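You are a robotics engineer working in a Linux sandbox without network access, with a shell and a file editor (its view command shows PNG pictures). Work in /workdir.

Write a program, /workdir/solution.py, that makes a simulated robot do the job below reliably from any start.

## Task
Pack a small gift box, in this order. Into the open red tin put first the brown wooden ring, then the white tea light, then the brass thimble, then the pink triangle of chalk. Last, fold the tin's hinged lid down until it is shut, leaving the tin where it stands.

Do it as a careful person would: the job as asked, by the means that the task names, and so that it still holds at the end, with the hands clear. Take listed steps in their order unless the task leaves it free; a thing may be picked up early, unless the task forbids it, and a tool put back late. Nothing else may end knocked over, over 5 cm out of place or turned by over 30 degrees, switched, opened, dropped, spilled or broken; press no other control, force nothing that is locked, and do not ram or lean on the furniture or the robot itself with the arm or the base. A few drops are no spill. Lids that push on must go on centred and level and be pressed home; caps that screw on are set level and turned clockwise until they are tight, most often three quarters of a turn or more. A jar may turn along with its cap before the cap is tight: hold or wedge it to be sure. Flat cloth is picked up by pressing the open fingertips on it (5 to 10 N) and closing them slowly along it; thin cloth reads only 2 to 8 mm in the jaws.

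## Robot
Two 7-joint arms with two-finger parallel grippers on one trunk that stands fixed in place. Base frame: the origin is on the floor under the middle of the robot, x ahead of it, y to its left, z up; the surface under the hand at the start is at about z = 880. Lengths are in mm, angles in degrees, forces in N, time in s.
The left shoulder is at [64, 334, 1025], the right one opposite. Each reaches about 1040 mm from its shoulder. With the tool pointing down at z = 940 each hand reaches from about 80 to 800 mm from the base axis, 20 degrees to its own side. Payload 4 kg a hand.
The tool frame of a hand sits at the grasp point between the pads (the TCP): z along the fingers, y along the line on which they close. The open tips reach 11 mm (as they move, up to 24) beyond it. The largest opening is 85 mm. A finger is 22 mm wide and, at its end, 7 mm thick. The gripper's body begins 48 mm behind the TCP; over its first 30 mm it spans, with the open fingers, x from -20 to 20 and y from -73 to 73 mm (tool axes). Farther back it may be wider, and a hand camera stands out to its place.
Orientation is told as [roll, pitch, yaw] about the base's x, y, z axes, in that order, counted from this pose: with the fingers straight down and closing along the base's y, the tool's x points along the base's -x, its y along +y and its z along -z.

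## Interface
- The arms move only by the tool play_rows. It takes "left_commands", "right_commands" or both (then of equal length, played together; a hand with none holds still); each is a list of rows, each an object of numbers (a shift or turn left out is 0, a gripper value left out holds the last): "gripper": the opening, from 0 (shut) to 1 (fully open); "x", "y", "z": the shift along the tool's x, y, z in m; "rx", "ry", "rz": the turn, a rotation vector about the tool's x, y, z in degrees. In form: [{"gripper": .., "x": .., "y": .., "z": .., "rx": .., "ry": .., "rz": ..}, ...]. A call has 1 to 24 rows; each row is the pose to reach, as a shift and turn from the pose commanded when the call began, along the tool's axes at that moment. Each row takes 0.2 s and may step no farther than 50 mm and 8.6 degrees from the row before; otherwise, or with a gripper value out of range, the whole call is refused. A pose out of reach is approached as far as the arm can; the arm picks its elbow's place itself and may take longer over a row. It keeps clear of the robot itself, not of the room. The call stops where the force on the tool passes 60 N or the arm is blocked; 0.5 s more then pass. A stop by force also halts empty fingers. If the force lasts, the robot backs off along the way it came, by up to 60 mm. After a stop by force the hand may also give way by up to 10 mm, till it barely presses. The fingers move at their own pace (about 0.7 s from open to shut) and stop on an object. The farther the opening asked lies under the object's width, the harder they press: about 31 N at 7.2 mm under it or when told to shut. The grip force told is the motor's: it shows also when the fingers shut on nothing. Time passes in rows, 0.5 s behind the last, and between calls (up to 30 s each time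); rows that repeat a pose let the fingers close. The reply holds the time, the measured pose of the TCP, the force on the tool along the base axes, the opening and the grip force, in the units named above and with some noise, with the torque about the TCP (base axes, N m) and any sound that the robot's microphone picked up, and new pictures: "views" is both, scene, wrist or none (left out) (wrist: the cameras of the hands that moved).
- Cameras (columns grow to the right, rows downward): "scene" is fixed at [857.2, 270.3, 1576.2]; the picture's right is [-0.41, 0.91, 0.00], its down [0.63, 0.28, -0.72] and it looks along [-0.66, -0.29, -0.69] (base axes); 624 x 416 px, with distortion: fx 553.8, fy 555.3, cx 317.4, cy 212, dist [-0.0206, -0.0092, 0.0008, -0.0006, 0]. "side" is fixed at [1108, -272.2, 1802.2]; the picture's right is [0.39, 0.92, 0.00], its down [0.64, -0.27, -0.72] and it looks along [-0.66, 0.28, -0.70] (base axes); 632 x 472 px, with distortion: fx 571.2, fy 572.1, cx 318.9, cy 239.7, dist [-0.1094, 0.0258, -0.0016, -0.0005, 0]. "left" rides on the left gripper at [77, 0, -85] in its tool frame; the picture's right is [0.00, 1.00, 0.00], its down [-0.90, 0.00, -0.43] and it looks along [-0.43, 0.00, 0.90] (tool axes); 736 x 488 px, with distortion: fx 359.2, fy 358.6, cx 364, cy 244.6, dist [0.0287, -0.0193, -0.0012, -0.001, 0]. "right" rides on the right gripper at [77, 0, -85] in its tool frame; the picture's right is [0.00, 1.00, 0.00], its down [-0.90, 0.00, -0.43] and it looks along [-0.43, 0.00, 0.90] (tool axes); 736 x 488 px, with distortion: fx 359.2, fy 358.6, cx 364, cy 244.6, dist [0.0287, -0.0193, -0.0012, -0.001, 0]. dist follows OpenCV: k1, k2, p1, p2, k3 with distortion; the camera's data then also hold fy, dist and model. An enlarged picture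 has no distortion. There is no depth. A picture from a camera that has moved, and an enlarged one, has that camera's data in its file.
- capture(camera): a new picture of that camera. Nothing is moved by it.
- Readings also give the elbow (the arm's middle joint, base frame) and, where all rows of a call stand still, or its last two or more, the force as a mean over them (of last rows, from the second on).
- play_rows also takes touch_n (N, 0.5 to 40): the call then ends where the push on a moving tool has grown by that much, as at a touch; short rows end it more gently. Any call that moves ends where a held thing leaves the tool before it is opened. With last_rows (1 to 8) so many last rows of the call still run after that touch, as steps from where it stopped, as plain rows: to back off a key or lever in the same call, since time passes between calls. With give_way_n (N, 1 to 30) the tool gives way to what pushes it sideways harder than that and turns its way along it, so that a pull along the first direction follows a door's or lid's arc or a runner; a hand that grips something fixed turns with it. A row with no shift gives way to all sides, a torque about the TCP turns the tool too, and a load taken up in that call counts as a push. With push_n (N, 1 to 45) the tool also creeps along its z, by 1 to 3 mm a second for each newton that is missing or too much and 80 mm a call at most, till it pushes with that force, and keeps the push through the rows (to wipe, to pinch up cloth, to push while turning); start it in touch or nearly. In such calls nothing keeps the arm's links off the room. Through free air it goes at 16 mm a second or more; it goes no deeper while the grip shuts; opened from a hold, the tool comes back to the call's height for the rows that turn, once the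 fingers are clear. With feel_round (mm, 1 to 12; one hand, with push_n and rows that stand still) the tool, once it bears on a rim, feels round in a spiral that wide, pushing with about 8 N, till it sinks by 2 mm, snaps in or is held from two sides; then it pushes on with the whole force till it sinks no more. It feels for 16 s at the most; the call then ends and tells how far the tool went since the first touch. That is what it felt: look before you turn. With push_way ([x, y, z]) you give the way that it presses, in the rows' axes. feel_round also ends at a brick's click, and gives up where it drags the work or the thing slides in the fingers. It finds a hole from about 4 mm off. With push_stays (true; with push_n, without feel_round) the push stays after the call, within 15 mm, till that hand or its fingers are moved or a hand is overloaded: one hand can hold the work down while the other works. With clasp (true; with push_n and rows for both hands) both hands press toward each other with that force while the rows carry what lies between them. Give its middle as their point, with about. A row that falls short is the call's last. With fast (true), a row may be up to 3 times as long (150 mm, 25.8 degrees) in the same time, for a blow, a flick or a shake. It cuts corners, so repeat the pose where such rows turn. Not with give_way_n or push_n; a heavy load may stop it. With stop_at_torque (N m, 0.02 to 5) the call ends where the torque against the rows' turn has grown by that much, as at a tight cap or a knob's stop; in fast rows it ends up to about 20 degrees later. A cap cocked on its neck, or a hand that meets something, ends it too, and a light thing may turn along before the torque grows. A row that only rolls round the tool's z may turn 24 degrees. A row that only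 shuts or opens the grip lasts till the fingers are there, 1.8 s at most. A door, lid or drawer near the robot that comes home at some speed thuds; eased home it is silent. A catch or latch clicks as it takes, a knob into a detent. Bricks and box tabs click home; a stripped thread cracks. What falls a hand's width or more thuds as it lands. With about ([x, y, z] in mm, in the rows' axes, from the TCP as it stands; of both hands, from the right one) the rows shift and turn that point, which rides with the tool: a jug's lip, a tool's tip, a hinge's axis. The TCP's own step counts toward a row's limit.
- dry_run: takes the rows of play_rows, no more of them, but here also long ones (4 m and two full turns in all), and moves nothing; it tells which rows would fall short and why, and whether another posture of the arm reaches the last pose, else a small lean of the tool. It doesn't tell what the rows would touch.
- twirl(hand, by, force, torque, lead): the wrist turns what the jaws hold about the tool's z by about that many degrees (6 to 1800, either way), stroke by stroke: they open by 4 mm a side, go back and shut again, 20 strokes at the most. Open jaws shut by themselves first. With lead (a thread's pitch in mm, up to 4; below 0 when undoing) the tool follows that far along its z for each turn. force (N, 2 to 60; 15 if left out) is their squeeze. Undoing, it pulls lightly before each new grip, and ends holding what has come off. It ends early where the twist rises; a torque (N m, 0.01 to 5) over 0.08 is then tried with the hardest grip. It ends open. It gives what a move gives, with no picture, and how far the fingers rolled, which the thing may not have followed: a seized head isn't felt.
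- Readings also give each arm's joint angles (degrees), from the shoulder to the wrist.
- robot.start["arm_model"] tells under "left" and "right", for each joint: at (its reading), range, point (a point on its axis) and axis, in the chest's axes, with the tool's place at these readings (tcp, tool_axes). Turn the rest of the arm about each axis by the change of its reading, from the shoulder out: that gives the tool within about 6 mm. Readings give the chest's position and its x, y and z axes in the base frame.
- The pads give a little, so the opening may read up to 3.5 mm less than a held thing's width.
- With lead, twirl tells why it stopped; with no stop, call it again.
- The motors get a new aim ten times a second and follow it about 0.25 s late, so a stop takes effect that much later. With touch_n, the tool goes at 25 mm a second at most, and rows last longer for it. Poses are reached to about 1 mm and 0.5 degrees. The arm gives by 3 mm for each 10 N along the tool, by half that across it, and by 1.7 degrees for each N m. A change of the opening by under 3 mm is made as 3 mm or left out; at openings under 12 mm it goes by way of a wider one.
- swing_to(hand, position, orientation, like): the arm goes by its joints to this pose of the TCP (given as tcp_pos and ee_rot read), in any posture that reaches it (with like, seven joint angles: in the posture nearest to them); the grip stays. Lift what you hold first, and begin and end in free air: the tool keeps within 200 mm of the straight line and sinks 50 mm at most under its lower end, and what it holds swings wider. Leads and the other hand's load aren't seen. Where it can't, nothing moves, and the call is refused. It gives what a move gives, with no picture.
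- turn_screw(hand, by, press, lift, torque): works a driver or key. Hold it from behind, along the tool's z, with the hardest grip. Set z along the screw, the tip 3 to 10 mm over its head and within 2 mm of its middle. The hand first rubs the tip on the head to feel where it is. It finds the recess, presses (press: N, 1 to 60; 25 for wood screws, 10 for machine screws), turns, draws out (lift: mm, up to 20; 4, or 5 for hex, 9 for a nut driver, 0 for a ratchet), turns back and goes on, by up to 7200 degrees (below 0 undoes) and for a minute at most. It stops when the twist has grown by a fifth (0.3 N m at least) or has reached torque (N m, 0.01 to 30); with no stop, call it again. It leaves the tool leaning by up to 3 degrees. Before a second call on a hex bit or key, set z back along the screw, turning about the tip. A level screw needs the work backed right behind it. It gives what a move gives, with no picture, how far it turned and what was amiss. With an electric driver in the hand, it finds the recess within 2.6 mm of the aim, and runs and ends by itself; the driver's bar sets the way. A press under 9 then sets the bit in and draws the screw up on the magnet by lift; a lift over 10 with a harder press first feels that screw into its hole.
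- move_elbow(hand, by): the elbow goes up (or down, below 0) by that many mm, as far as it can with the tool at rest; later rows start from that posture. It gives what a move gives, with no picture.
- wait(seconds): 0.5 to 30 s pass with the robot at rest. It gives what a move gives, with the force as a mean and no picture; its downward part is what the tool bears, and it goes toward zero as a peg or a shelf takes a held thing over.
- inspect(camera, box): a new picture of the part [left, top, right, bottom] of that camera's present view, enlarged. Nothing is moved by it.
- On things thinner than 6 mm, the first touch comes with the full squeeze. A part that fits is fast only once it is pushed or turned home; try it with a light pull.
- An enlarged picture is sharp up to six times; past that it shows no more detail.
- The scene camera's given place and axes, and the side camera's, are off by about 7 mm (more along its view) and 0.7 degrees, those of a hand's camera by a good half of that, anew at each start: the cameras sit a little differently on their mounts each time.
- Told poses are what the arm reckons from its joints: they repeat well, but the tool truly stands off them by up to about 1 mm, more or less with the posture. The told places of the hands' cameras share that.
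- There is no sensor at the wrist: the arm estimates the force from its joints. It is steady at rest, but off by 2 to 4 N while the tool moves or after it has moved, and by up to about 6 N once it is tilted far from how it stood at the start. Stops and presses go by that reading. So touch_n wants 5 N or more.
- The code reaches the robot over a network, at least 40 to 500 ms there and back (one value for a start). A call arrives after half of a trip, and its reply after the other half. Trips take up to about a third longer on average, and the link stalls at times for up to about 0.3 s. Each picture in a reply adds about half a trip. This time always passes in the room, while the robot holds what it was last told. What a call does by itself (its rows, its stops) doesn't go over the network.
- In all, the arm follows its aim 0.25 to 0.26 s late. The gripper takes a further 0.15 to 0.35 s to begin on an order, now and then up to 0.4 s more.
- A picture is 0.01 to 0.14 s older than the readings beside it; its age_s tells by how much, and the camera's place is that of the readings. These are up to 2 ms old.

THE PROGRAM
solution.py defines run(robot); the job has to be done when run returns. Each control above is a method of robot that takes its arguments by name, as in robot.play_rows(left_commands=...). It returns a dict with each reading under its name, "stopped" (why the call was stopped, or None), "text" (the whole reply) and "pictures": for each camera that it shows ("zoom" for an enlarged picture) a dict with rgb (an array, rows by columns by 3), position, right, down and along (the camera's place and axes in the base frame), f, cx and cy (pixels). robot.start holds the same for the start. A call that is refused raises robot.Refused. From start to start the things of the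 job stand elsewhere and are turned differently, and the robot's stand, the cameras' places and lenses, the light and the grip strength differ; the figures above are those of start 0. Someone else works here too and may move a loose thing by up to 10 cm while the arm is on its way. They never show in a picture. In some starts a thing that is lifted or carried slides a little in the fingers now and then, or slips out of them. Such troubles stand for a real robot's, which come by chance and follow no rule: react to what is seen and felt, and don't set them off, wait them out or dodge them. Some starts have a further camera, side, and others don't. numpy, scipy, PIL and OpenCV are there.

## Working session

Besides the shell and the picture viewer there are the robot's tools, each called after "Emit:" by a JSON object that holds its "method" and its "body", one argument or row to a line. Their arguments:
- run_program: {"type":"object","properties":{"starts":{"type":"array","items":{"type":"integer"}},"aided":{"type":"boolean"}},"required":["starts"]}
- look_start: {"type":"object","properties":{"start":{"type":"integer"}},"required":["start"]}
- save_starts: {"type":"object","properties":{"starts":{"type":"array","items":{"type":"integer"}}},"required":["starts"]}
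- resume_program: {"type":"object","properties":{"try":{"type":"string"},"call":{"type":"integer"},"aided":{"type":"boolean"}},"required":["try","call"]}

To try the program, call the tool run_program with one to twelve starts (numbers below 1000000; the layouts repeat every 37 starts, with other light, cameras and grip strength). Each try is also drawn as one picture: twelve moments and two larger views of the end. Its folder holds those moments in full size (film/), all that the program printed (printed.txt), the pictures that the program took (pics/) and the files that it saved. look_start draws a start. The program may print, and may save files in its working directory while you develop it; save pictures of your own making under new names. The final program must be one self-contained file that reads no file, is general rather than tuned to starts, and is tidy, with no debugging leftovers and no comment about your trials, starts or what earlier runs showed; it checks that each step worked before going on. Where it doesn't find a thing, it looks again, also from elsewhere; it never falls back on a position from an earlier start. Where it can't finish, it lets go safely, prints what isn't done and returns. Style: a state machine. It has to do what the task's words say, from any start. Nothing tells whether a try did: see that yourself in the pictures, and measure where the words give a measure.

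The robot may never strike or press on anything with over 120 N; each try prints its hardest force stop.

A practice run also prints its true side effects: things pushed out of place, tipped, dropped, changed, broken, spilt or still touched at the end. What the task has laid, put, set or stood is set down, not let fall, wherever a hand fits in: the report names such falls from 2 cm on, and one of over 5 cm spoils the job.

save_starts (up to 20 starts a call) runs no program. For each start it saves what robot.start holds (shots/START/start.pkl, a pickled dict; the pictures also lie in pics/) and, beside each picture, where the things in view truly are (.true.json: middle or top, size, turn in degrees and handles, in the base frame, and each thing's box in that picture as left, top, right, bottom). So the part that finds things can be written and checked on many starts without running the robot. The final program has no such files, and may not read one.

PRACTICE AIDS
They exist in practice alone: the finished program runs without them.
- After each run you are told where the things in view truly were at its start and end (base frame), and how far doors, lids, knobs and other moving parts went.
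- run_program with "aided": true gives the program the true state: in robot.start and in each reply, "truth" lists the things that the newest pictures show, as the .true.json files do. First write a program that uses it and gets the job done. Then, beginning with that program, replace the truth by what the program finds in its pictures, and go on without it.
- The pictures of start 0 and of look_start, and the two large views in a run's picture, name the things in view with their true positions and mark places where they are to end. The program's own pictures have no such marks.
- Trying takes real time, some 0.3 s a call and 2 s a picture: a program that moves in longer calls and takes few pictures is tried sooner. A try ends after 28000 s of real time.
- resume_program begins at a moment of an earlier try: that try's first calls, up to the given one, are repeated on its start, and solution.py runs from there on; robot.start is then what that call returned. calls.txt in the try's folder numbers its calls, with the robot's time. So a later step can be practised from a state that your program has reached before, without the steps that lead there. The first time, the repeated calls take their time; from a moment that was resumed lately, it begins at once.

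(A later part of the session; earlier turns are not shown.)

View /workdir/dev/m1.png

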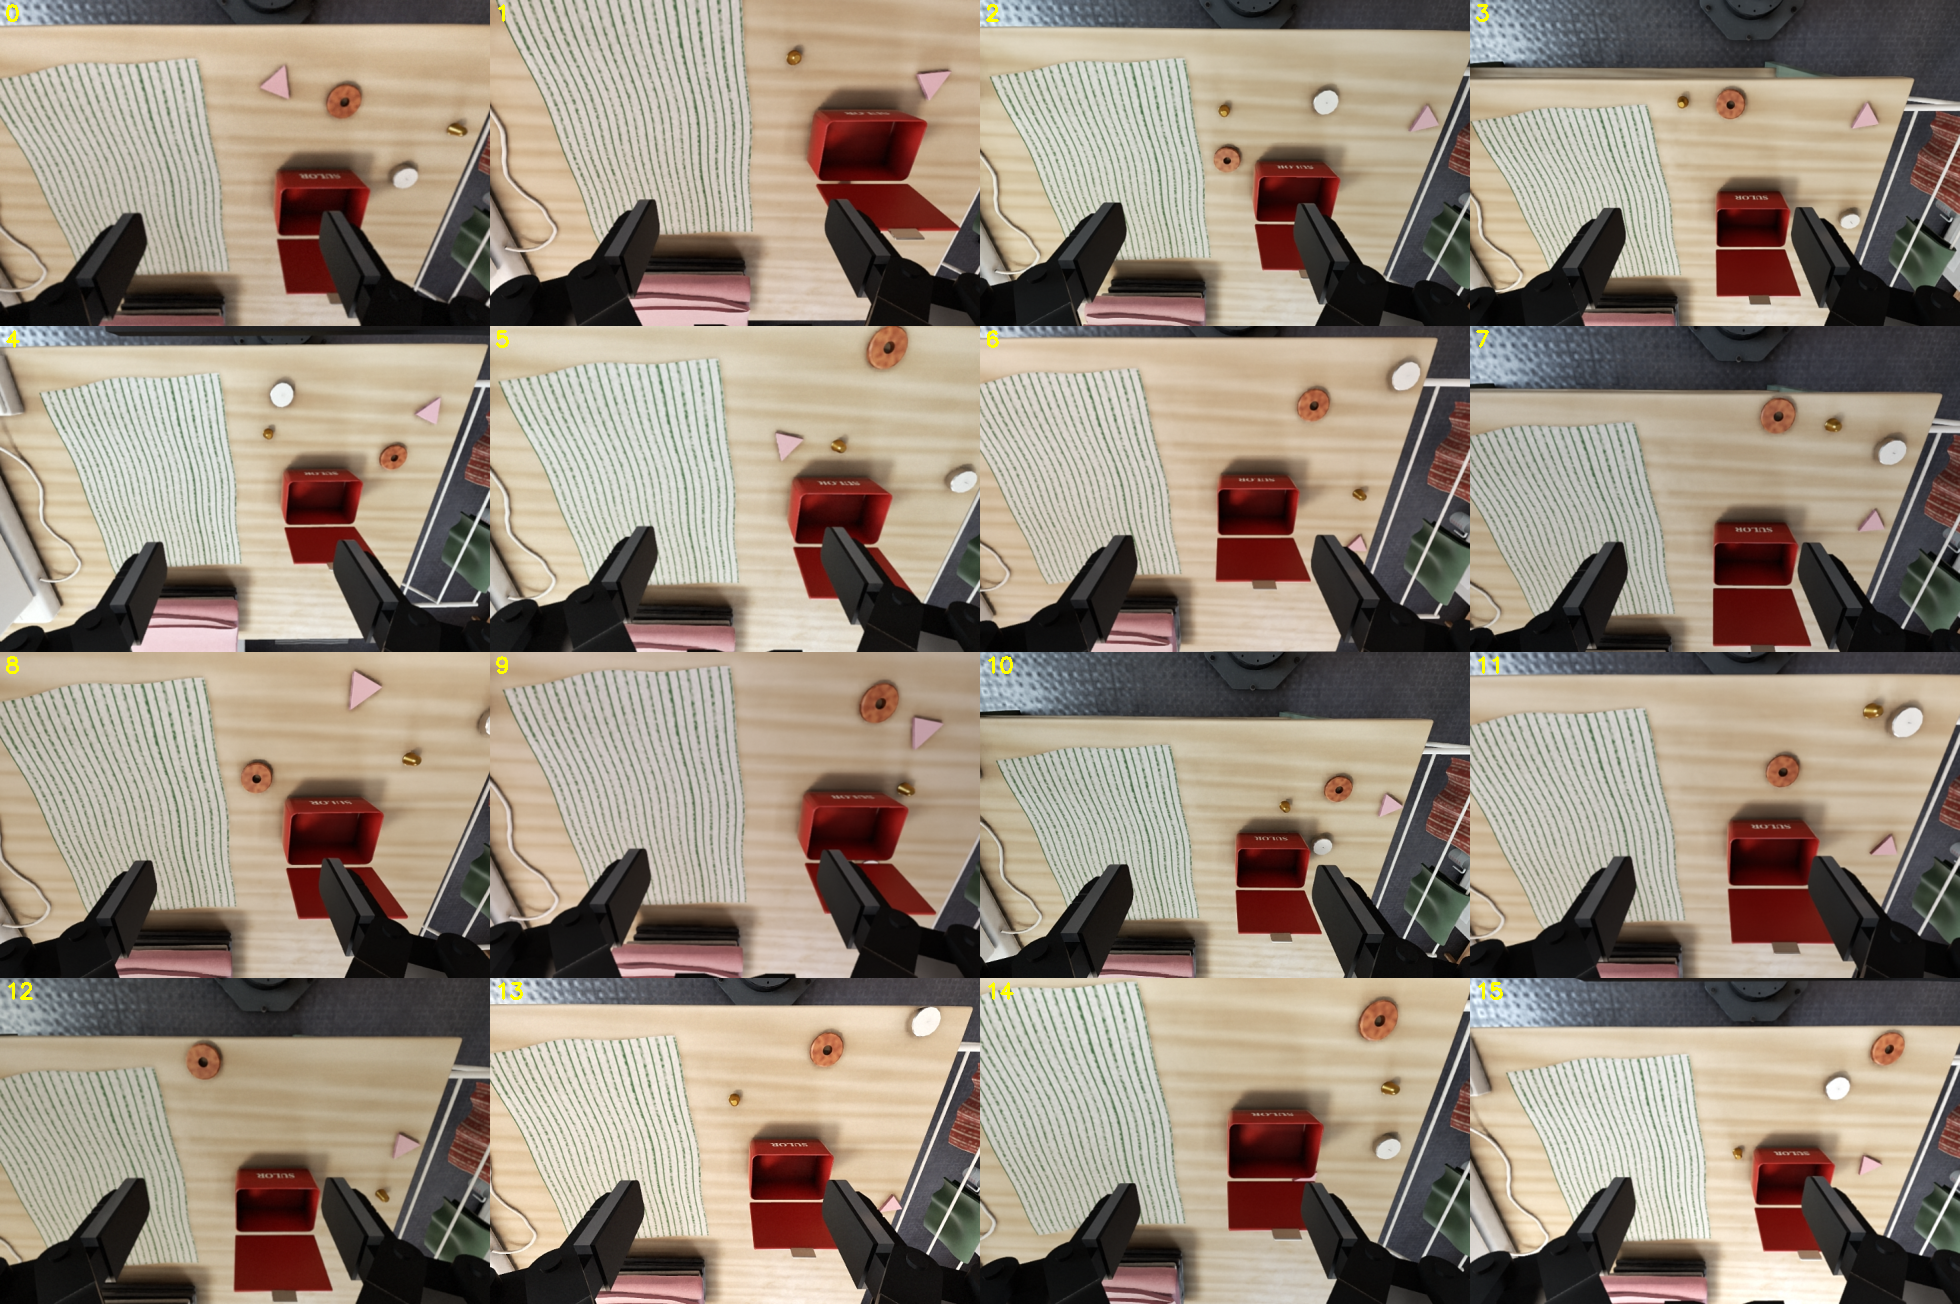

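View /workdir/dev/m2.png

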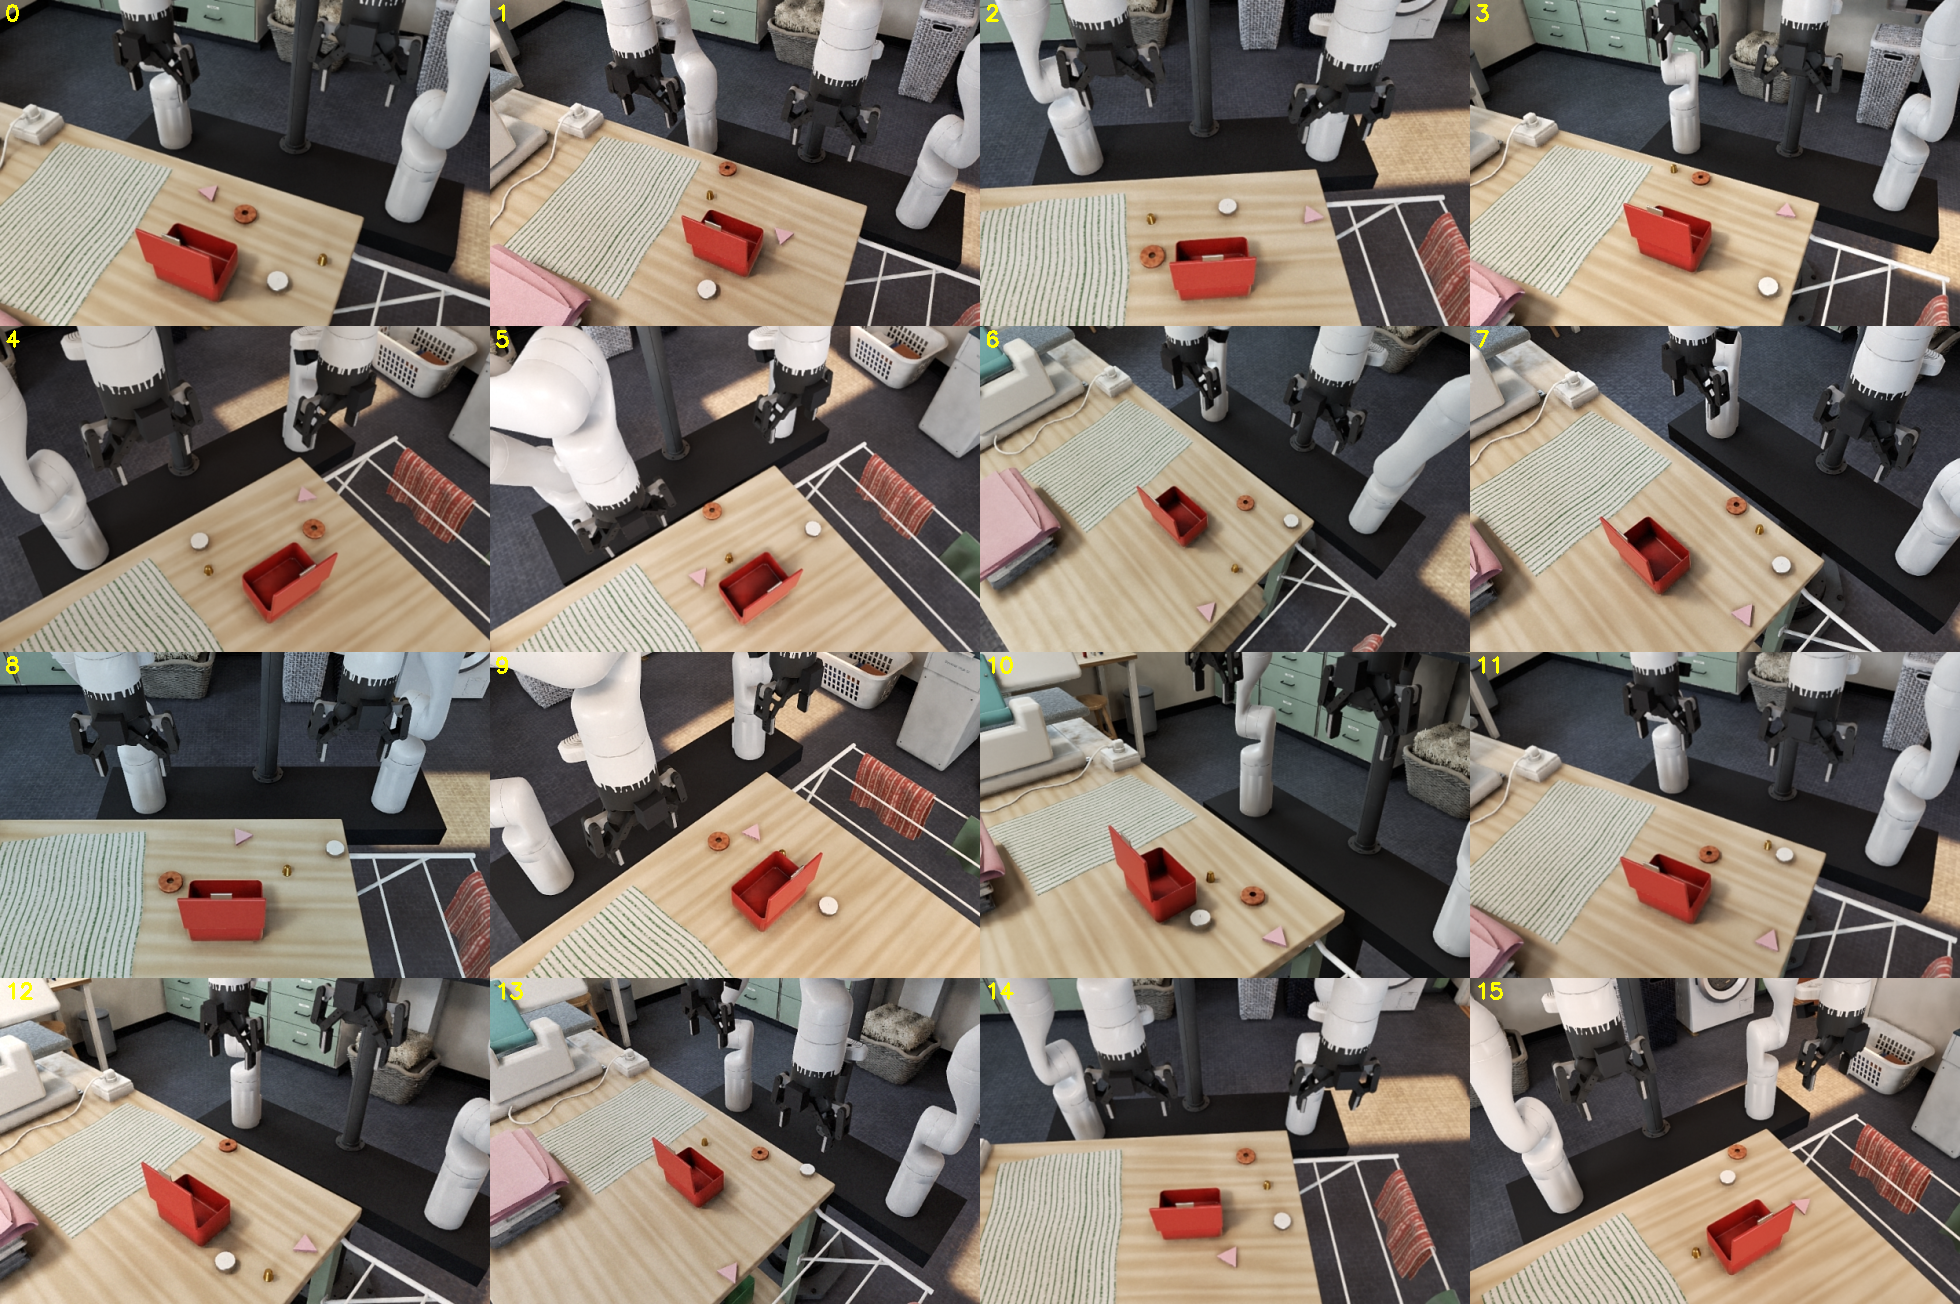

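```bash
cd /workdir; cat > dev/base.py <<'E'
import numpy as np, pickle, math
from scipy.spatial.transform import Rotation as Rot
R0=np.diag([-1.,1,-1])
def ori(roll=0,pitch=0,yaw=0): return Rot.from_euler('xyz',[roll,pitch,yaw],degrees=True).as_matrix()@R0
class A:
    def __init__(s,robot):
        s.r=robot; s.last=robot.start; s.n=0
    def pose(s,h='left'):
        return np.array(s.last[h+'_tcp_pos'],float), ori(*s.last[h+'_ee_rot'])
    def go(s,p,R=None,h='left',step=35,turn=8,grip=None,hold=0,**kw):
        p0,Ra=s.pose(h)
        if R is None: R=Ra
        d=Ra.T@(np.array(p,float)-p0); rv=Rot.from_matrix(Ra.T@R).as_rotvec(degrees=True)
        n=max(1,math.ceil(np.linalg.norm(d)/step),math.ceil(np.linalg.norm(rv)/turn))
        if n>22:
            f=20/n
            s.go(p0+(np.array(p)-p0)*f,Ra@Rot.from_rotvec(rv*f,degrees=True).as_matrix(),h,step,turn,grip,**kw)
            if s.last['stopped']: return s.last
            return s.go(p,R,h,step,turn,grip,hold,**kw)
        rows=[]
        for i in list(range(1,n+1))+[n]*hold:
            f=i/n
            row=dict(zip(['x','y','z','rx','ry','rz'],map(float,list(d*f/1000)+list(rv*f))))
            if grip is not None: row['gripper']=grip/85
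            rows.append(row)
        s.last=s.r.play_rows(**{h+'_commands':rows},**kw)
        return s.last
    def grip(s,g,h='left'):
        s.last=s.r.play_rows(**{h+'_commands':[{'gripper':g/85}]}); return s.last
    def show(s,tag,h='left'):
        l=s.last
        print(tag,l['t'],l[h+'_tcp_pos'],l[h+'_ee_rot'],'F',l[h+'_force'],'gap',l[h+'_finger_gap'],l[h+'_grip_force'],l[h+'_joint angles'],l['stopped'],{k:v for k,v in l.items() if 'sound' in k})
    def snap(s,cam='left',tag=''):
        r=s.r.capture(camera=cam)
        pickle.dump({'pic':r['pictures'][cam],'truth':r.get('truth'),'last':{k:v for k,v in s.last.items() if k!='pictures'}},open(f'snap_{s.n:02d}_{cam}{tag}.pkl','wb')); s.n+=1
        return r
def things(r):
    t=r['truth']
    if isinstance(t,dict): t=t.get('things',t)
    return {x['name']+('_in' if 'top' in x else ''):x for x in t}
E
cat dev/base.py > solution.py; cat >> solution.py <<'E'
def run(robot):
    a=A(robot)
    print(type(robot.start['truth']), str(robot.start['truth'])[:600])
    T=things(robot.start); c=np.array(T['red hinged tin']['centre'])
    a.go([330,-380,1200],ori(),'right'); a.show('park','right')
    print(a.last['text']); print(a.last.keys())
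    a.go([400,0,1200],ori(),grip=85); a.show('over'); r=a.snap(); print(r.keys(), r['text'])
    a.go([c[0]-20,c[1],1090],ori()); a.show('overtin'); a.snap()
    a.go([c[0]-10,c[1],1000],ori()); a.show('overtin'); a.snap()
    a.go([c[0]-100,c[1]+100,1000],ori())
    for g in (85,60,45,20,0):
        a.go([400,100,915],ori(),grip=g,hold=2); a.show('pre')
        a.go([400,100,880],ori(),touch_n=6,step=2); a.show('touch %d'%g)
        if g==85: print(a.last['text'])
    a.go([400,100,1000],ori())
    a.go([c[0]-5,c[1],1000],ori())
    a.go([c[0]-5,c[1],920],ori(),step=10,touch_n=8); a.show('in')
    a.go([c[0]-5,c[1],890],ori(),step=2,touch_n=6); a.show('floor'); a.snap(); a.snap('scene'); 
    r=robot.inspect(camera='scene',box=[150,220,350,400])
    p,_=a.pose(); z=p[2]+3
    a.go([c[0]-5,c[1],z],ori())
    a.go([c[0]-5,c[1]+40,z],ori(),step=2,touch_n=6); a.show('side'); print(things(a.snap('scene'))['red hinged tin'])
    a.go([c[0]-5,c[1]+10,z],ori())
    a.go([c[0]-40,c[1]+10,z],ori(),step=2,touch_n=6); a.show('front'); print(things(a.snap('scene'))['red hinged tin'])
    a.go([c[0]-15,c[1]+10,z],ori())
    a.go([c[0]-15,c[1]+10,1100],ori())
E
```

```text
(no output)
```

Emit:
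{"method": "run_program", "body": {
  "starts": [0],
  "aided": true
}}

```text
start 0: the program ran to its end; ended at 59 s after 33 calls; force stops 0; side effects: none; picture: runs/003_start0/film.png
truly, at the start (base frame, mm): cedar ring middle [346.0, 26.0, 885.0], turned 47.0 degrees; red hinged tin top [500.0, 0.0, 884.0], turned -90.0 degrees; tea light middle [467.0, 144.0, 887.0], turned 13.0 degrees; thimble middle [389.0, 203.0, 890.0], turned -153.0 degrees; tailors chalk middle [327.0, -65.0, 883.0], turned -50.0 degrees; red hinged tin lid middle [551.0, 0.0, 988.0], turned to 92.0 degrees (shut 0.0, open 105.0); red hinged tin middle [500.0, 0.0, 910.0], turned -90.0 degrees; striped tea towel middle [499.0, -310.0, 881.0], its own corners [[719.0, -446.0, 881.0], [691.0, -146.0, 881.0], [289.0, -180.0, 881.0], [318.0, -480.0, 881.0]], 100% lying open
truly, at the end (base frame, mm): cedar ring middle [346.0, 26.0, 885.0], turned 47.0 degrees; red hinged tin top [489.0, 12.0, 884.0], turned -90.0 degrees; tea light middle [467.0, 144.0, 887.0], turned 13.0 degrees; thimble middle [389.0, 203.0, 890.0], turned -153.0 degrees; tailors chalk middle [327.0, -65.0, 883.0], turned -50.0 degrees; red hinged tin lid middle [541.0, 12.0, 988.0], turned to 93.2 degrees (shut 0.0, open 105.0); red hinged tin middle [489.0, 12.0, 910.0], turned -90.0 degrees; ironing press plug middle [305.0, -560.0, 928.0], turned 90.0 degrees; striped tea towel middle [499.0, -310.0, 881.0], its own corners [[719.0, -446.0, 881.0], [691.0, -146.0, 881.0], [289.0, -180.0, 881.0], [318.0, -480.0, 881.0]], 100% lying open; ironing press cord middle [547.0, -550.0, 895.0]
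truly, parts that move: red hinged tin lid turns from 0 (shut) to 105 (open) degrees: 92 at the start, 92 to 93.2 on the way, 93.2 at the end
0, 0.2] F [1.0, 0.8, -0.5] gap 60.3 0.1 [45.9, 24.1, 16.1, 106.5, -8.3, 50.6, 154.0] stopped in row 11 (left hand): the force on the tool changed by as much as was asked; the commanded pose now lies on the row's line, as far along as the tool got {}
pre 22.1 [400.8, 100.7, 915.0] [0.1, 0.0, 0.2] F [0.5, 0.4, -3.1] gap 45.2 0.1 [45.8, 22.5, 16.1, 105.2, -7.5, 53.3, 153.5] None {}
touch 45 24.6 [399.6, 100.1, 901.3] [0.1, 0.0, 0.1] F [0.6, -1.0, -0.4] gap 45.2 0.1 [45.4, 23.7, 15.5, 106.4, -7.9, 51.0, 153.8] stopped in row 9 (left hand): the force on the tool changed by as much as was asked; the commanded pose now lies on the row's line, as far along as the tool got {}
pre 25.9 [399.6, 99.8, 914.8] [-0.3, -0.1, -0.2] F [1.8, -0.6, -2.7] gap 20.3 0.1 [45.1, 22.2, 15.3, 105.5, -7.5, 52.9, 153.8] None {}
touch 20 28.2 [400.1, 100.4, 904.0] [-0.3, -0.1, -0.2] F [0.7, 1.0, -0.7] gap 20.3 0.3 [44.6, 23.3, 14.9, 106.4, -7.7, 51.1, 154.1] stopped in row 8 (left hand): the force on the tool changed by as much as was asked; the commanded pose now lies on the row's line, as far along as the tool got {}
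pre 29.5 [400.2, 100.1, 915.1] [0.2, 0.1, -0.2] F [0.8, 1.5, -1.6] gap 0.0 25.0 [45.0, 22.5, 15.0, 105.0, -7.0, 53.5, 153.3] None {}
touch 0 31.8 [399.8, 100.3, 903.6] [0.2, 0.1, -0.2] F [1.6, 2.1, 0.2] gap 0.0 24.8 [44.6, 23.5, 14.5, 106.0, -7.2, 51.6, 153.4] stopped in row 8 (left hand): the force on the tool changed by as much as was asked; the commanded pose now lies on the row's line, as far along as the tool got {}
in 40.2 [495.0, -0.0, 919.4] [-0.2, 0.4, 0.2] F [1.8, 2.0, 0.0] gap 0.0 25.0 [44.1, 38.2, 13.0, 76.2, -9.1, 66.8, 149.6] None {}
floor 42.8 [495.0, -0.9, 907.4] [0.0, 0.1, -0.1] F [2.0, 2.3, 0.3] gap 0.0 21.6 [44.1, 38.9, 12.5, 77.2, -8.7, 64.9, 149.6] stopped in row 9 (left hand): the force on the tool changed by as much as was asked; the commanded pose now lies on the row's line, as far along as the tool got {}
side 49.7 [495.5, 40.1, 911.4] [0.1, 0.1, -0.1] F [0.8, 0.1, -1.0] gap 0.0 25.3 [40.7, 35.8, 12.0, 82.2, -7.8, 63.0, 152.8] None {}
{'name': 'red hinged tin', 'centre': [500.0, 12.0, 910.0], 'size': [130.0, 90.0, 60.0], 'yaw': -91.0, 'tilt': 0, 'foot_top_z': [880.0, 940.0]}
front 55.4 [459.8, 10.1, 910.3] [-0.1, 0.0, 0.0] F [2.3, 1.7, -1.6] gap 0.0 24.8 [46.1, 34.4, 12.4, 85.1, -8.0, 61.3, 148.1] None {}
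{'name': 'red hinged tin', 'centre': [488.0, 12.0, 910.0], 'size': [130.0, 90.0, 60.0], 'yaw': -90.0, 'tilt': 0, 'foot_top_z': [880.0, 940.0]}
```

```bash
cd /workdir; ls -R runs/003_start0 | head -70; head -c 4500 runs/003_start0/printed.txt; cat runs/003_start0/calls.txt | head -20
```

```text
runs/003_start0:
calls.txt
film
film.png
pics
printed.txt
snap_00_left.pkl
snap_01_left.pkl
snap_02_left.pkl
snap_03_left.pkl
snap_04_scene.pkl
snap_05_scene.pkl
snap_06_scene.pkl
solution.py

runs/003_start0/film:
00_0s.png
01_5s.png
02_11s.png
03_22s.png
04_28s.png
05_33s.png
06_40s.png
07_43s.png
08_50s.png
09_55s.png
10_56s.png
11_59s.png

runs/003_start0/pics:
000_left.json
000_left.png
000_right.json
000_right.png
000_scene.json
000_scene.png
000_side.json
000_side.png
004_left.json
004_left.png
006_left.json
006_left.png
008_left.json
008_left.png
030_left.json
030_left.png
031_scene.json
031_scene.png
032_zoom.json
032_zoom.png
036_scene.json
036_scene.png
040_scene.json
040_scene.png
<class 'list'> [{'name': 'cedar ring', 'centre': [346.0, 26.0, 885.0], 'size': [48.0, 46.0, 10.0], 'yaw': 47.0, 'tilt': 0, 'foot_top_z': [880.0, 890.0]}, {'name': 'red hinged tin', 'top': [500.0, 0.0, 884.0], 'size': [120.0, 80.0], 'yaw': -90.0}, {'name': 'tea light', 'centre': [467.0, 144.0, 887.0], 'size': [38.0, 38.0, 15.0], 'yaw': 13.0, 'tilt': 0, 'foot_top_z': [880.0, 895.0]}, {'name': 'thimble', 'centre': [389.0, 203.0, 890.0], 'size': [19.0, 19.0, 21.0], 'yaw': -153.0, 'tilt': 0, 'foot_top_z': [880.0, 901.0]}, {'name': 'tailors chalk', 'centre': [327.0, -65.0, 883.0], 'size': [44.0, 40.0, 7.0], 'yaw':
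park 3.0 [329.2, -379.7, 1200.2] [0.2, 0.0, 0.0] F [0.7, 0.3, 0.3] gap 85.3 0.0 [62.1, -13.0, 55.4, 83.9, 10.8, 103.3, 175.2] None {}
t: 3.0
left_tcp_pos: [322.0, 195.2, 1216.8]
left_ee_rot: [0.1, 0.0, 0.0]
left_force: [0.3, 1.0, -0.5]
left_moment: [-0.15, 0.08, 0.05]
left_finger_gap: 85.3
left_grip_force: 0.0
left_joint angles: [48.7, -1.9, 20.7, 76.9, 0.8, 104.9, 152.1]
left_elbow: [56.9, 343.0, 1445.0]
right_tcp_pos: [329.2, -379.7, 1200.2]
right_ee_rot: [0.2, 0.0, 0.0]
right_force: [0.7, 0.3, 0.3]
right_moment: [-0.09, 0.13, 0.22]
right_finger_gap: 85.3
right_grip_force: 0.0
right_joint angles: [62.1, -13.0, 55.4, 83.9, 10.8, 103.3, 175.2]
right_elbow: [24.9, -413.0, 1436.2]
right joints allow a turn about the tool's z of: [360.0, -30.0]
chest position: [-0.0, -0.0, 1024.9]
chest axes: [[1.0, 0.0, 0.0], [0.0, 1.0, 0.0], [0.0, 0.0, 1.0]]
dict_keys(['stopped', 'text', 't', 'left_tcp_pos', 'left_ee_rot', 'left_force', 'left_moment', 'left_finger_gap', 'left_grip_force', 'left_joint angles', 'left_elbow', 'right_tcp_pos', 'right_ee_rot', 'right_force', 'right_moment', 'right_finger_gap', 'right_grip_force', 'right_joint angles', 'right_elbow', "right joints allow a turn about the tool's z of", 'chest position', 'chest axes', 'truth', 'pictures'])
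over 5.1 [400.1, -0.4, 1199.6] [0.3, 0.1, 0.0] F [0.2, 1.3, -0.8] gap 85.3 0.1 [52.6, 25.1, 17.8, 46.2, -7.8, 109.7, 141.0] None {}
dict_keys(['stopped', 'text', 'taken', 'truth', 'pictures']) taken
overtin 7.0 [480.3, -0.8, 1090.6] [-0.2, 0.1, 0.0] F [0.1, 1.1, -2.3] gap 85.3 0.0 [45.6, 31.7, 15.9, 55.8, -8.6, 93.4, 147.5] None {}
overtin 8.7 [489.9, 0.5, 999.3] [-0.2, 0.0, 0.0] F [-0.6, 0.4, -1.7] gap 85.3 0.1 [46.1, 34.0, 16.5, 68.7, -9.5, 78.4, 149.6] None {}
pre 12.5 [400.5, 100.4, 915.0] [0.0, 0.0, -0.1] F [0.1, 0.2, -1.4] gap 85.3 0.1 [45.4, 22.5, 15.7, 105.2, -7.4, 53.3, 153.7] None {}
touch 85 16.3 [400.0, 100.2, 890.4] [0.1, 0.0, -0.1] F [1.8, 1.6, 0.2] gap 85.3 0.0 [46.1, 24.8, 16.7, 107.2, -9.1, 49.3, 155.2] stopped in row 15 (left hand): the force on the tool changed by as much as was asked; the commanded pose now lies on the row's line, as far along as the tool got {}
t: 16.3
left_tcp_pos: [400.0, 100.2, 890.4]
left_ee_rot: [0.1, 0.0, -0.1]
left_force: [1.8, 1.6, 0.2]
left_moment: [-0.04, 0.19, 0.01]
left_finger_gap: 85.3
left_grip_force: 0.0
left_joint angles: [46.1, 24.8, 16.7, 107.2, -9.1, 49.3, 155.2]
left_elbow: [188.0, 205.1, 1405.9]
right_tcp_pos: [329.5, -379.6, 1200.1]
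right_ee_rot: [0.0, -0.1, -0.1]
right_force: [0.7, -0.2, -0.9]
right_moment: [0.02, 0.1, 0.04]
right_finger_gap: 85.3
right_grip_force: 0.1
right_joint angles: [61.8, -12.9, 55.1, 84.0, 10.9, 103.2, 175.1]
right_elbow: [25.0, -412.2, 1435.9]
left joints allow a turn about the tool's z of: [90.0, -360.0]
chest position: [-0.0, -0.0, 1024.9]
chest axes: [[1.0, 0.0, 0.0], [0.0, 1.0, 0.0], [0.0, 0.0, 1.0]]
stopped in row 15 (left hand): the force on the tool changed by as much as was asked; the commanded pose now lies on the row's line, as far along as the tool got
pre 17.7 [400.3, 100.5, 915.0] [0.1, 0.0, 0.4] F [1.1, 0.2, -2.6] gap 60.3 0.0 [46.4, 22.6, 16.9, 105.2, -7.9, 53.4, 153.6] None {}
touch 60 20.7 [400.0, 98.8, 898.6] [0.1, 0.0, 0.2] F [1.0, 0.8, -0.5] gap 60.3 0.1 [45.9, 24.1, 16.1, 106.5, -8.3, 50.6, 154.0] stopped in row 11 (left hand): the force on the tool changed by as much as was asked; the commanded pose now lies on the row's line, as far along as the tool got {}
pre 22.1 [400.8, 100.7, 915.0] [0.1, 0.0, 0.2] F [0.5, 0.4, -3.1] gap 45.2 0.1 [45.8, 22.5, 16.1, 105.2, -7.5, 53.3, 153.5] None {}
touch 45 24.6 [399.6, 100.1, 901.3] [0.1, 0.0, 0.1] F [0.6, -1.0, -0.4] gap 45.2 0.1 [45.4, 23.7, 15.5, 106.4, -7.9, 51.0, 153.8] stopped in row 9 (left hand): the force on the tool changed by as much as was asked; the commanded pose now lies on the row's line, as far along as the1 3.0 s play_rows
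2 5.1 s play_rows
3 5.3 s capture
4 7.0 s play_rows
5 7.2 s capture
6 8.7 s play_rows
7 9.0 s capture
8 10.8 s play_rows
9 12.5 s play_rows
10 16.3 s play_rows
11 17.7 s play_rows
12 20.7 s play_rows
13 22.1 s play_rows
14 24.6 s play_rows
15 25.9 s play_rows
16 28.2 s play_rows
17 29.5 s play_rows
18 31.8 s play_rows
19 33.2 s play_rows
20 35.5 s play_rows
```

View /workdir/runs/003_start0/film.png

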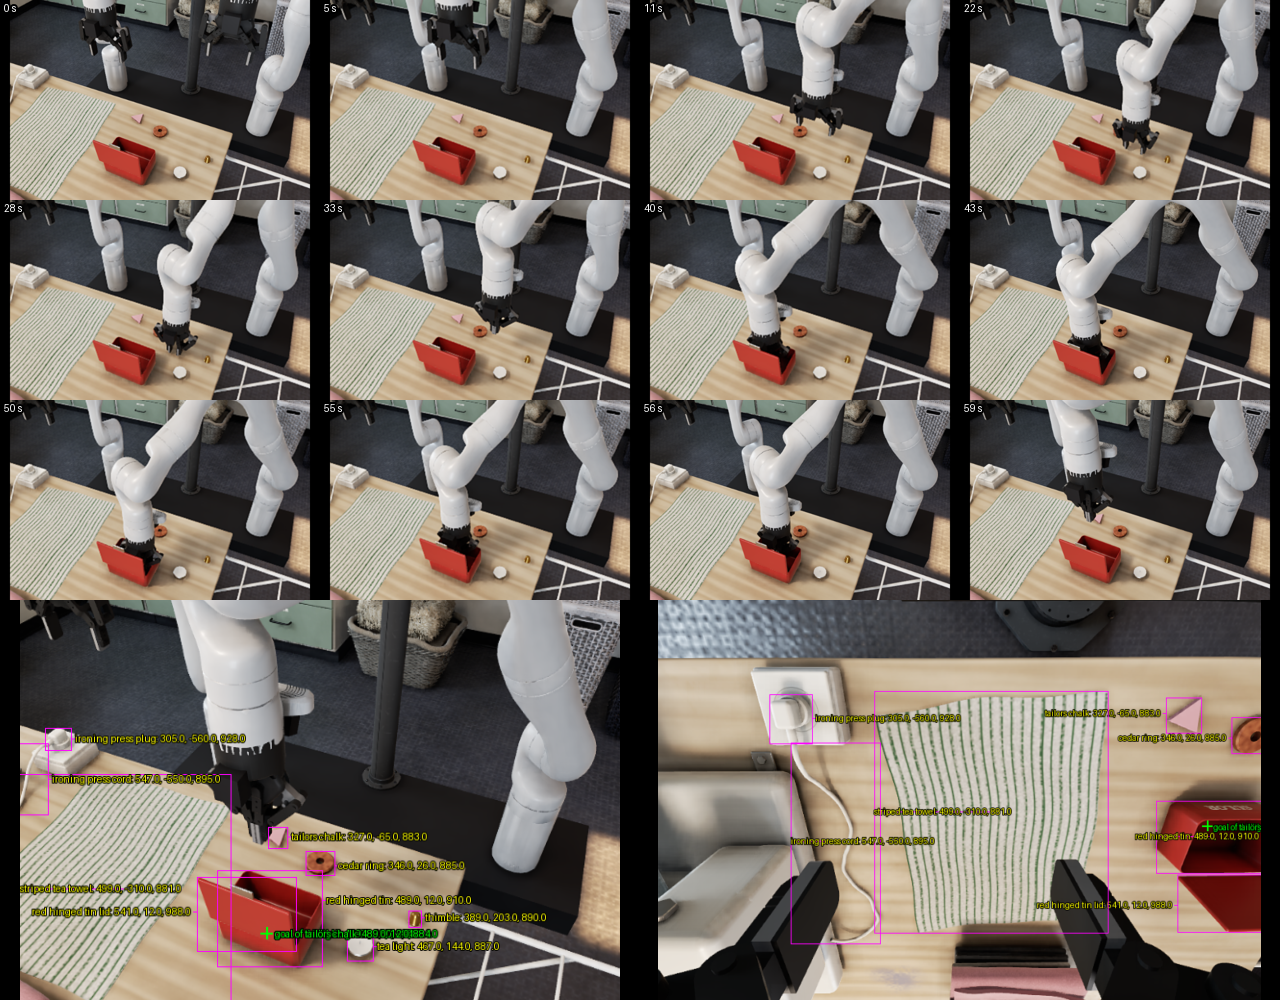

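```bash
cd /workdir/runs/003_start0/pics; python3 -c "
import cv2,numpy as np
a=[cv2.imread(f) for f in ['004_left.png','006_left.png','008_left.png','030_left.png']]
cv2.imwrite('/workdir/dev/m1.png',np.vstack([np.hstack(a[:2]),np.hstack(a[2:])]))"
```

```text
(no output)
```

View /workdir/dev/m1.png

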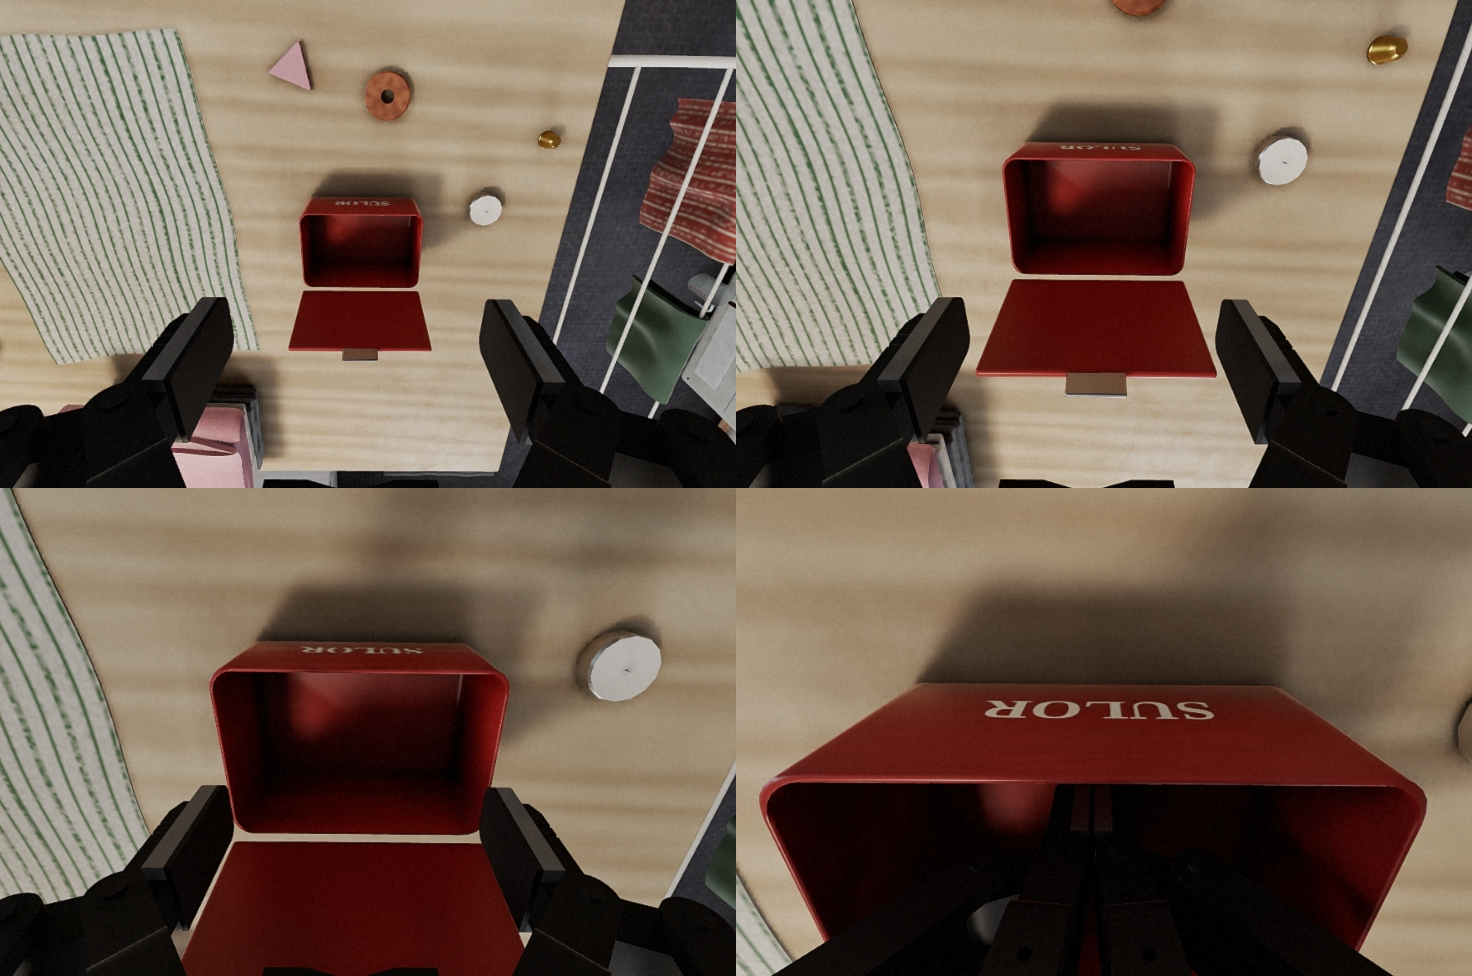

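View /workdir/runs/003_start0/pics/032_zoom.png

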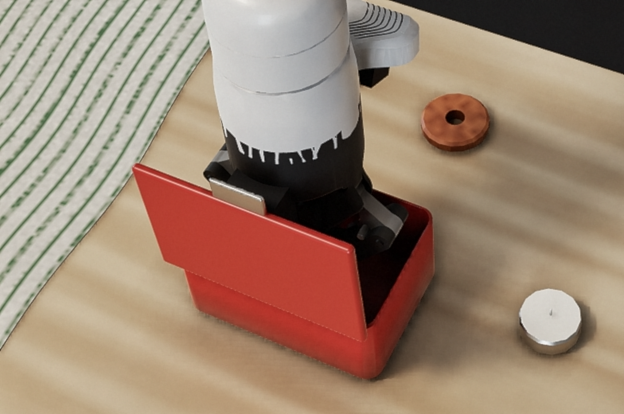

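```bash
cd /workdir/runs/003_start0; python3 -c "
import pickle,glob
for f in sorted(glob.glob('snap*')):
    d=pickle.load(open(f,'rb'))
    print(f,d['last']['left_tcp_pos'],[ (t['centre'],t['handles'],t['pivot'],t['now']) for t in d['truth'] if 'pivot' in t])
"
```

```text
snap_00_left.pkl [400.1, -0.4, 1199.6] [([551.0, 0.0, 988.0], [[553.0, 0.0, 1041.0]], [547.0, 0.0, 940.0], 92.0)]
snap_01_left.pkl [480.3, -0.8, 1090.6] [([551.0, 0.0, 988.0], [[553.0, 0.0, 1041.0]], [547.0, 0.0, 940.0], 92.0)]
snap_02_left.pkl [489.9, 0.5, 999.3] [([551.0, 0.0, 988.0], [[553.0, 0.0, 1041.0]], [547.0, 0.0, 940.0], 92.0)]
snap_03_left.pkl [495.0, -0.9, 907.4] [([551.0, 0.0, 988.0], [[553.0, 0.0, 1041.0]], [547.0, 0.0, 940.0], 92.0)]
snap_04_scene.pkl [495.0, -0.9, 907.4] [([551.0, 0.0, 988.0], [[553.0, 0.0, 1041.0]], [547.0, 0.0, 940.0], 92.0)]
snap_05_scene.pkl [495.5, 40.1, 911.4] [([551.0, 11.0, 988.0], [[552.0, 11.0, 1041.0]], [547.0, 11.0, 940.0], 92.1)]
snap_06_scene.pkl [459.8, 10.1, 910.3] [([540.0, 12.0, 988.0], [[541.0, 12.0, 1041.0]], [535.0, 12.0, 940.0], 92.3)]
```

```bash
cd /workdir; cat dev/base.py > solution.py; cat >> solution.py <<'E'
def run(robot):
    a=A(robot)
    T=things(robot.start); c=np.array(T['red hinged tin']['centre'])
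    def lid(tag):
        T=things(a.last); l=T['red hinged tin lid']
        print(tag,a.last['left_tcp_pos'],a.last['left_force'],'lid',l['now'],l['pivot'],l['handles'],T['red hinged tin']['centre'],T['red hinged tin']['tilt'],a.last['stopped'],[x for x in a.last['text'].split('\n') if 'sound' in x or 'hear' in x])
    a.go([330,-330,1200],ori(),'right')
    a.go([c[0]-20,c[1],1100],ori(),grip=0); a.snap()
    for z,xs in ((1020,range(-10,22,3)),(960,range(-8,20,2)),(912,range(-8,20,2))):
        a.go([c[0]-20,c[1],z],ori())
        l0=things(a.last)['red hinged tin lid']['now']
        for x in xs:
            a.go([c[0]+x,c[1],z],ori()); lid('probe')
            if things(a.last)['red hinged tin lid']['now']>l0+1.5: break
        a.go([c[0]-20,c[1],z],ori())
    a.go([c[0]-20,c[1],1100],ori())
    a.go([c[0]+110,c[1],1100],ori())
    h=np.array([c[0]+47,c[1],940.])
    for ang in [120,110,100,90,85,80,70,60,50,40,30,20,10]:
        t=np.radians(ang)
        tip=h+80*np.array([-np.cos(t),0,np.sin(t)])+6*np.array([np.sin(t),0,np.cos(t)])+[11 if ang>0 else 0,0,0]
        a.go(tip+[0,0,24],ori(),step=5); lid('ang %d'%ang)
        if ang in (80,50): a.snap()
    a.go([c[0]-20,c[1],980],ori())
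    a.go([c[0]-20,c[1],950],ori(),step=2,touch_n=8); lid('press'); print(a.last['text'])
    a.go([c[0]-20,c[1],1100],ori()); lid('up'); a.snap()
    a.go([c[0]-100,c[1],1050],ori()); a.snap()
    robot.inspect(camera='scene',box=[150,260,330,400])
E
```

```text
(no output)
```

Emit:
{"method": "run_program", "body": {
  "starts": [0],
  "aided": true
}}

```text
start 0: the program ran to its end; ended at 65 s after 55 calls; force stops 0; side effects: none; picture: runs/004_start0/film.png
truly, at the start (base frame, mm): cedar ring middle [346.0, 26.0, 885.0], turned 47.0 degrees; red hinged tin top [500.0, 0.0, 884.0], turned -90.0 degrees; tea light middle [467.0, 144.0, 887.0], turned 13.0 degrees; thimble middle [389.0, 203.0, 890.0], turned -153.0 degrees; tailors chalk middle [327.0, -65.0, 883.0], turned -50.0 degrees; red hinged tin lid middle [551.0, 0.0, 988.0], turned to 92.0 degrees (shut 0.0, open 105.0); red hinged tin middle [500.0, 0.0, 910.0], turned -90.0 degrees; striped tea towel middle [499.0, -310.0, 881.0], its own corners [[719.0, -446.0, 881.0], [691.0, -146.0, 881.0], [289.0, -180.0, 881.0], [318.0, -480.0, 881.0]], 100% lying open
truly, at the end (base frame, mm): cedar ring middle [346.0, 26.0, 885.0], turned 47.0 degrees; tea light middle [467.0, 144.0, 887.0], turned 13.0 degrees; thimble middle [389.0, 203.0, 890.0], turned -153.0 degrees; tailors chalk middle [327.0, -65.0, 883.0], turned -50.0 degrees; red hinged tin lid middle [499.0, 0.0, 943.0], turned to -0.0 degrees (shut 0.0, open 105.0); red hinged tin middle [500.0, 0.0, 910.0], turned -90.0 degrees; ironing press plug middle [305.0, -560.0, 928.0], turned 90.0 degrees; striped tea towel middle [499.0, -310.0, 881.0], its own corners [[719.0, -446.0, 881.0], [691.0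, -146.0, 881.0], [289.0, -180.0, 881.0], [318.0, -480.0, 881.0]], 100% lying open; ironing press cord middle [547.0, -550.0, 895.0]
truly, parts that move: red hinged tin lid turns from 0 (shut) to 105 (open) degrees: 92 at the start, -0 to 96.3 on the way, -0 at the end
 [[549.0, 0.0, 1042.0]] [500.0, 0.0, 910.0] 0 None []
ang 85 [558.0, 0.8, 1043.7] [0.6, 1.5, -1.2] lid 85.9 [547.0, 0.0, 940.0] [[542.0, 0.0, 1041.0]] [500.0, 0.0, 910.0] 0 None []
ang 80 [549.8, -0.6, 1043.8] [1.1, 2.5, -2.3] lid 80.0 [547.0, 0.0, 940.0] [[532.0, 0.0, 1040.0]] [500.0, 0.0, 910.0] 0 None []
ang 70 [536.5, -0.2, 1042.0] [2.4, 1.5, -1.7] lid 70.6 [547.0, 0.0, 940.0] [[515.0, 0.0, 1036.0]] [500.0, 0.0, 910.0] 0 None []
ang 60 [523.0, -0.2, 1035.9] [1.5, 1.7, -0.9] lid 60.0 [547.0, 0.0, 940.0] [[498.0, 0.0, 1029.0]] [500.0, 0.0, 910.0] 0 None []
ang 50 [511.2, 0.6, 1028.7] [1.2, 1.1, -1.2] lid 50.0 [547.0, 0.0, 940.0] [[484.0, 0.0, 1019.0]] [500.0, 0.0, 910.0] 0 None []
ang 40 [500.1, 0.1, 1020.4] [0.7, 0.1, 0.2] lid 40.1 [547.0, 0.0, 940.0] [[471.0, 0.0, 1007.0]] [500.0, 0.0, 910.0] 0 None []
ang 30 [491.8, -0.1, 1009.5] [1.5, 1.4, -0.9] lid 30.4 [547.0, 0.0, 940.0] [[461.0, 0.0, 993.0]] [500.0, 0.0, 910.0] 0 None []
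ang 20 [485.5, 0.2, 996.3] [1.6, 1.2, -0.5] lid 19.9 [547.0, 0.0, 940.0] [[453.0, 0.0, 977.0]] [500.0, 0.0, 910.0] 0 None []
ang 10 [479.5, -0.0, 984.3] [1.3, 1.0, 0.0] lid 10.6 [547.0, 0.0, 940.0] [[448.0, 0.0, 961.0]] [500.0, 0.0, 910.0] 0 None []
press [479.6, 0.3, 971.0] [1.2, 1.8, 0.0] lid -0.0 [547.0, 0.0, 940.0] [[446.0, 0.0, 942.0]] [500.0, 0.0, 910.0] 0 stopped in row 8 (left hand): the force on the tool changed by as much as was asked; the commanded pose now lies on the row's line, as far along as the tool got ['heard: click']
t: 60.9
left_tcp_pos: [479.6, 0.3, 971.0]
left_ee_rot: [0.0, 0.2, -0.2]
left_force: [1.2, 1.8, 0.0]
left_moment: [-0.26, 0.21, 0.0]
left_finger_gap: 0.0
left_grip_force: 16.2
left_joint angles: [39.0, 33.8, 1.8, 73.6, -1.1, 72.8, 143.0]
left_elbow: [244.9, 187.1, 1374.0]
right_tcp_pos: [329.4, -330.1, 1199.9]
right_ee_rot: [0.0, -0.1, -0.1]
right_force: [1.9, 1.3, 0.5]
right_moment: [-0.11, 0.36, 0.08]
right_finger_gap: 85.3
right_grip_force: 0.0
right_joint angles: [33.5, -7.0, 28.3, 83.9, 3.4, 102.1, 175.3]
right_elbow: [22.9, -362.1, 1443.0]
left joints allow a turn about the tool's z of: [70.0, -360.0]
chest position: [-0.0, -0.0, 1024.9]
chest axes: [[1.0, 0.0, 0.0], [0.0, 1.0, 0.0], [0.0, 0.0, 1.0]]
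heard: click
stopped in row 8 (left hand): the force on the tool changed by as much as was asked; the commanded pose now lies on the row's line, as far along as the tool got
up [480.3, -0.6, 1101.0] [0.6, 1.2, -3.0] lid -0.0 [547.0, 0.0, 940.0] [[446.0, 0.0, 942.0]] [500.0, 0.0, 910.0] 0 None []
```

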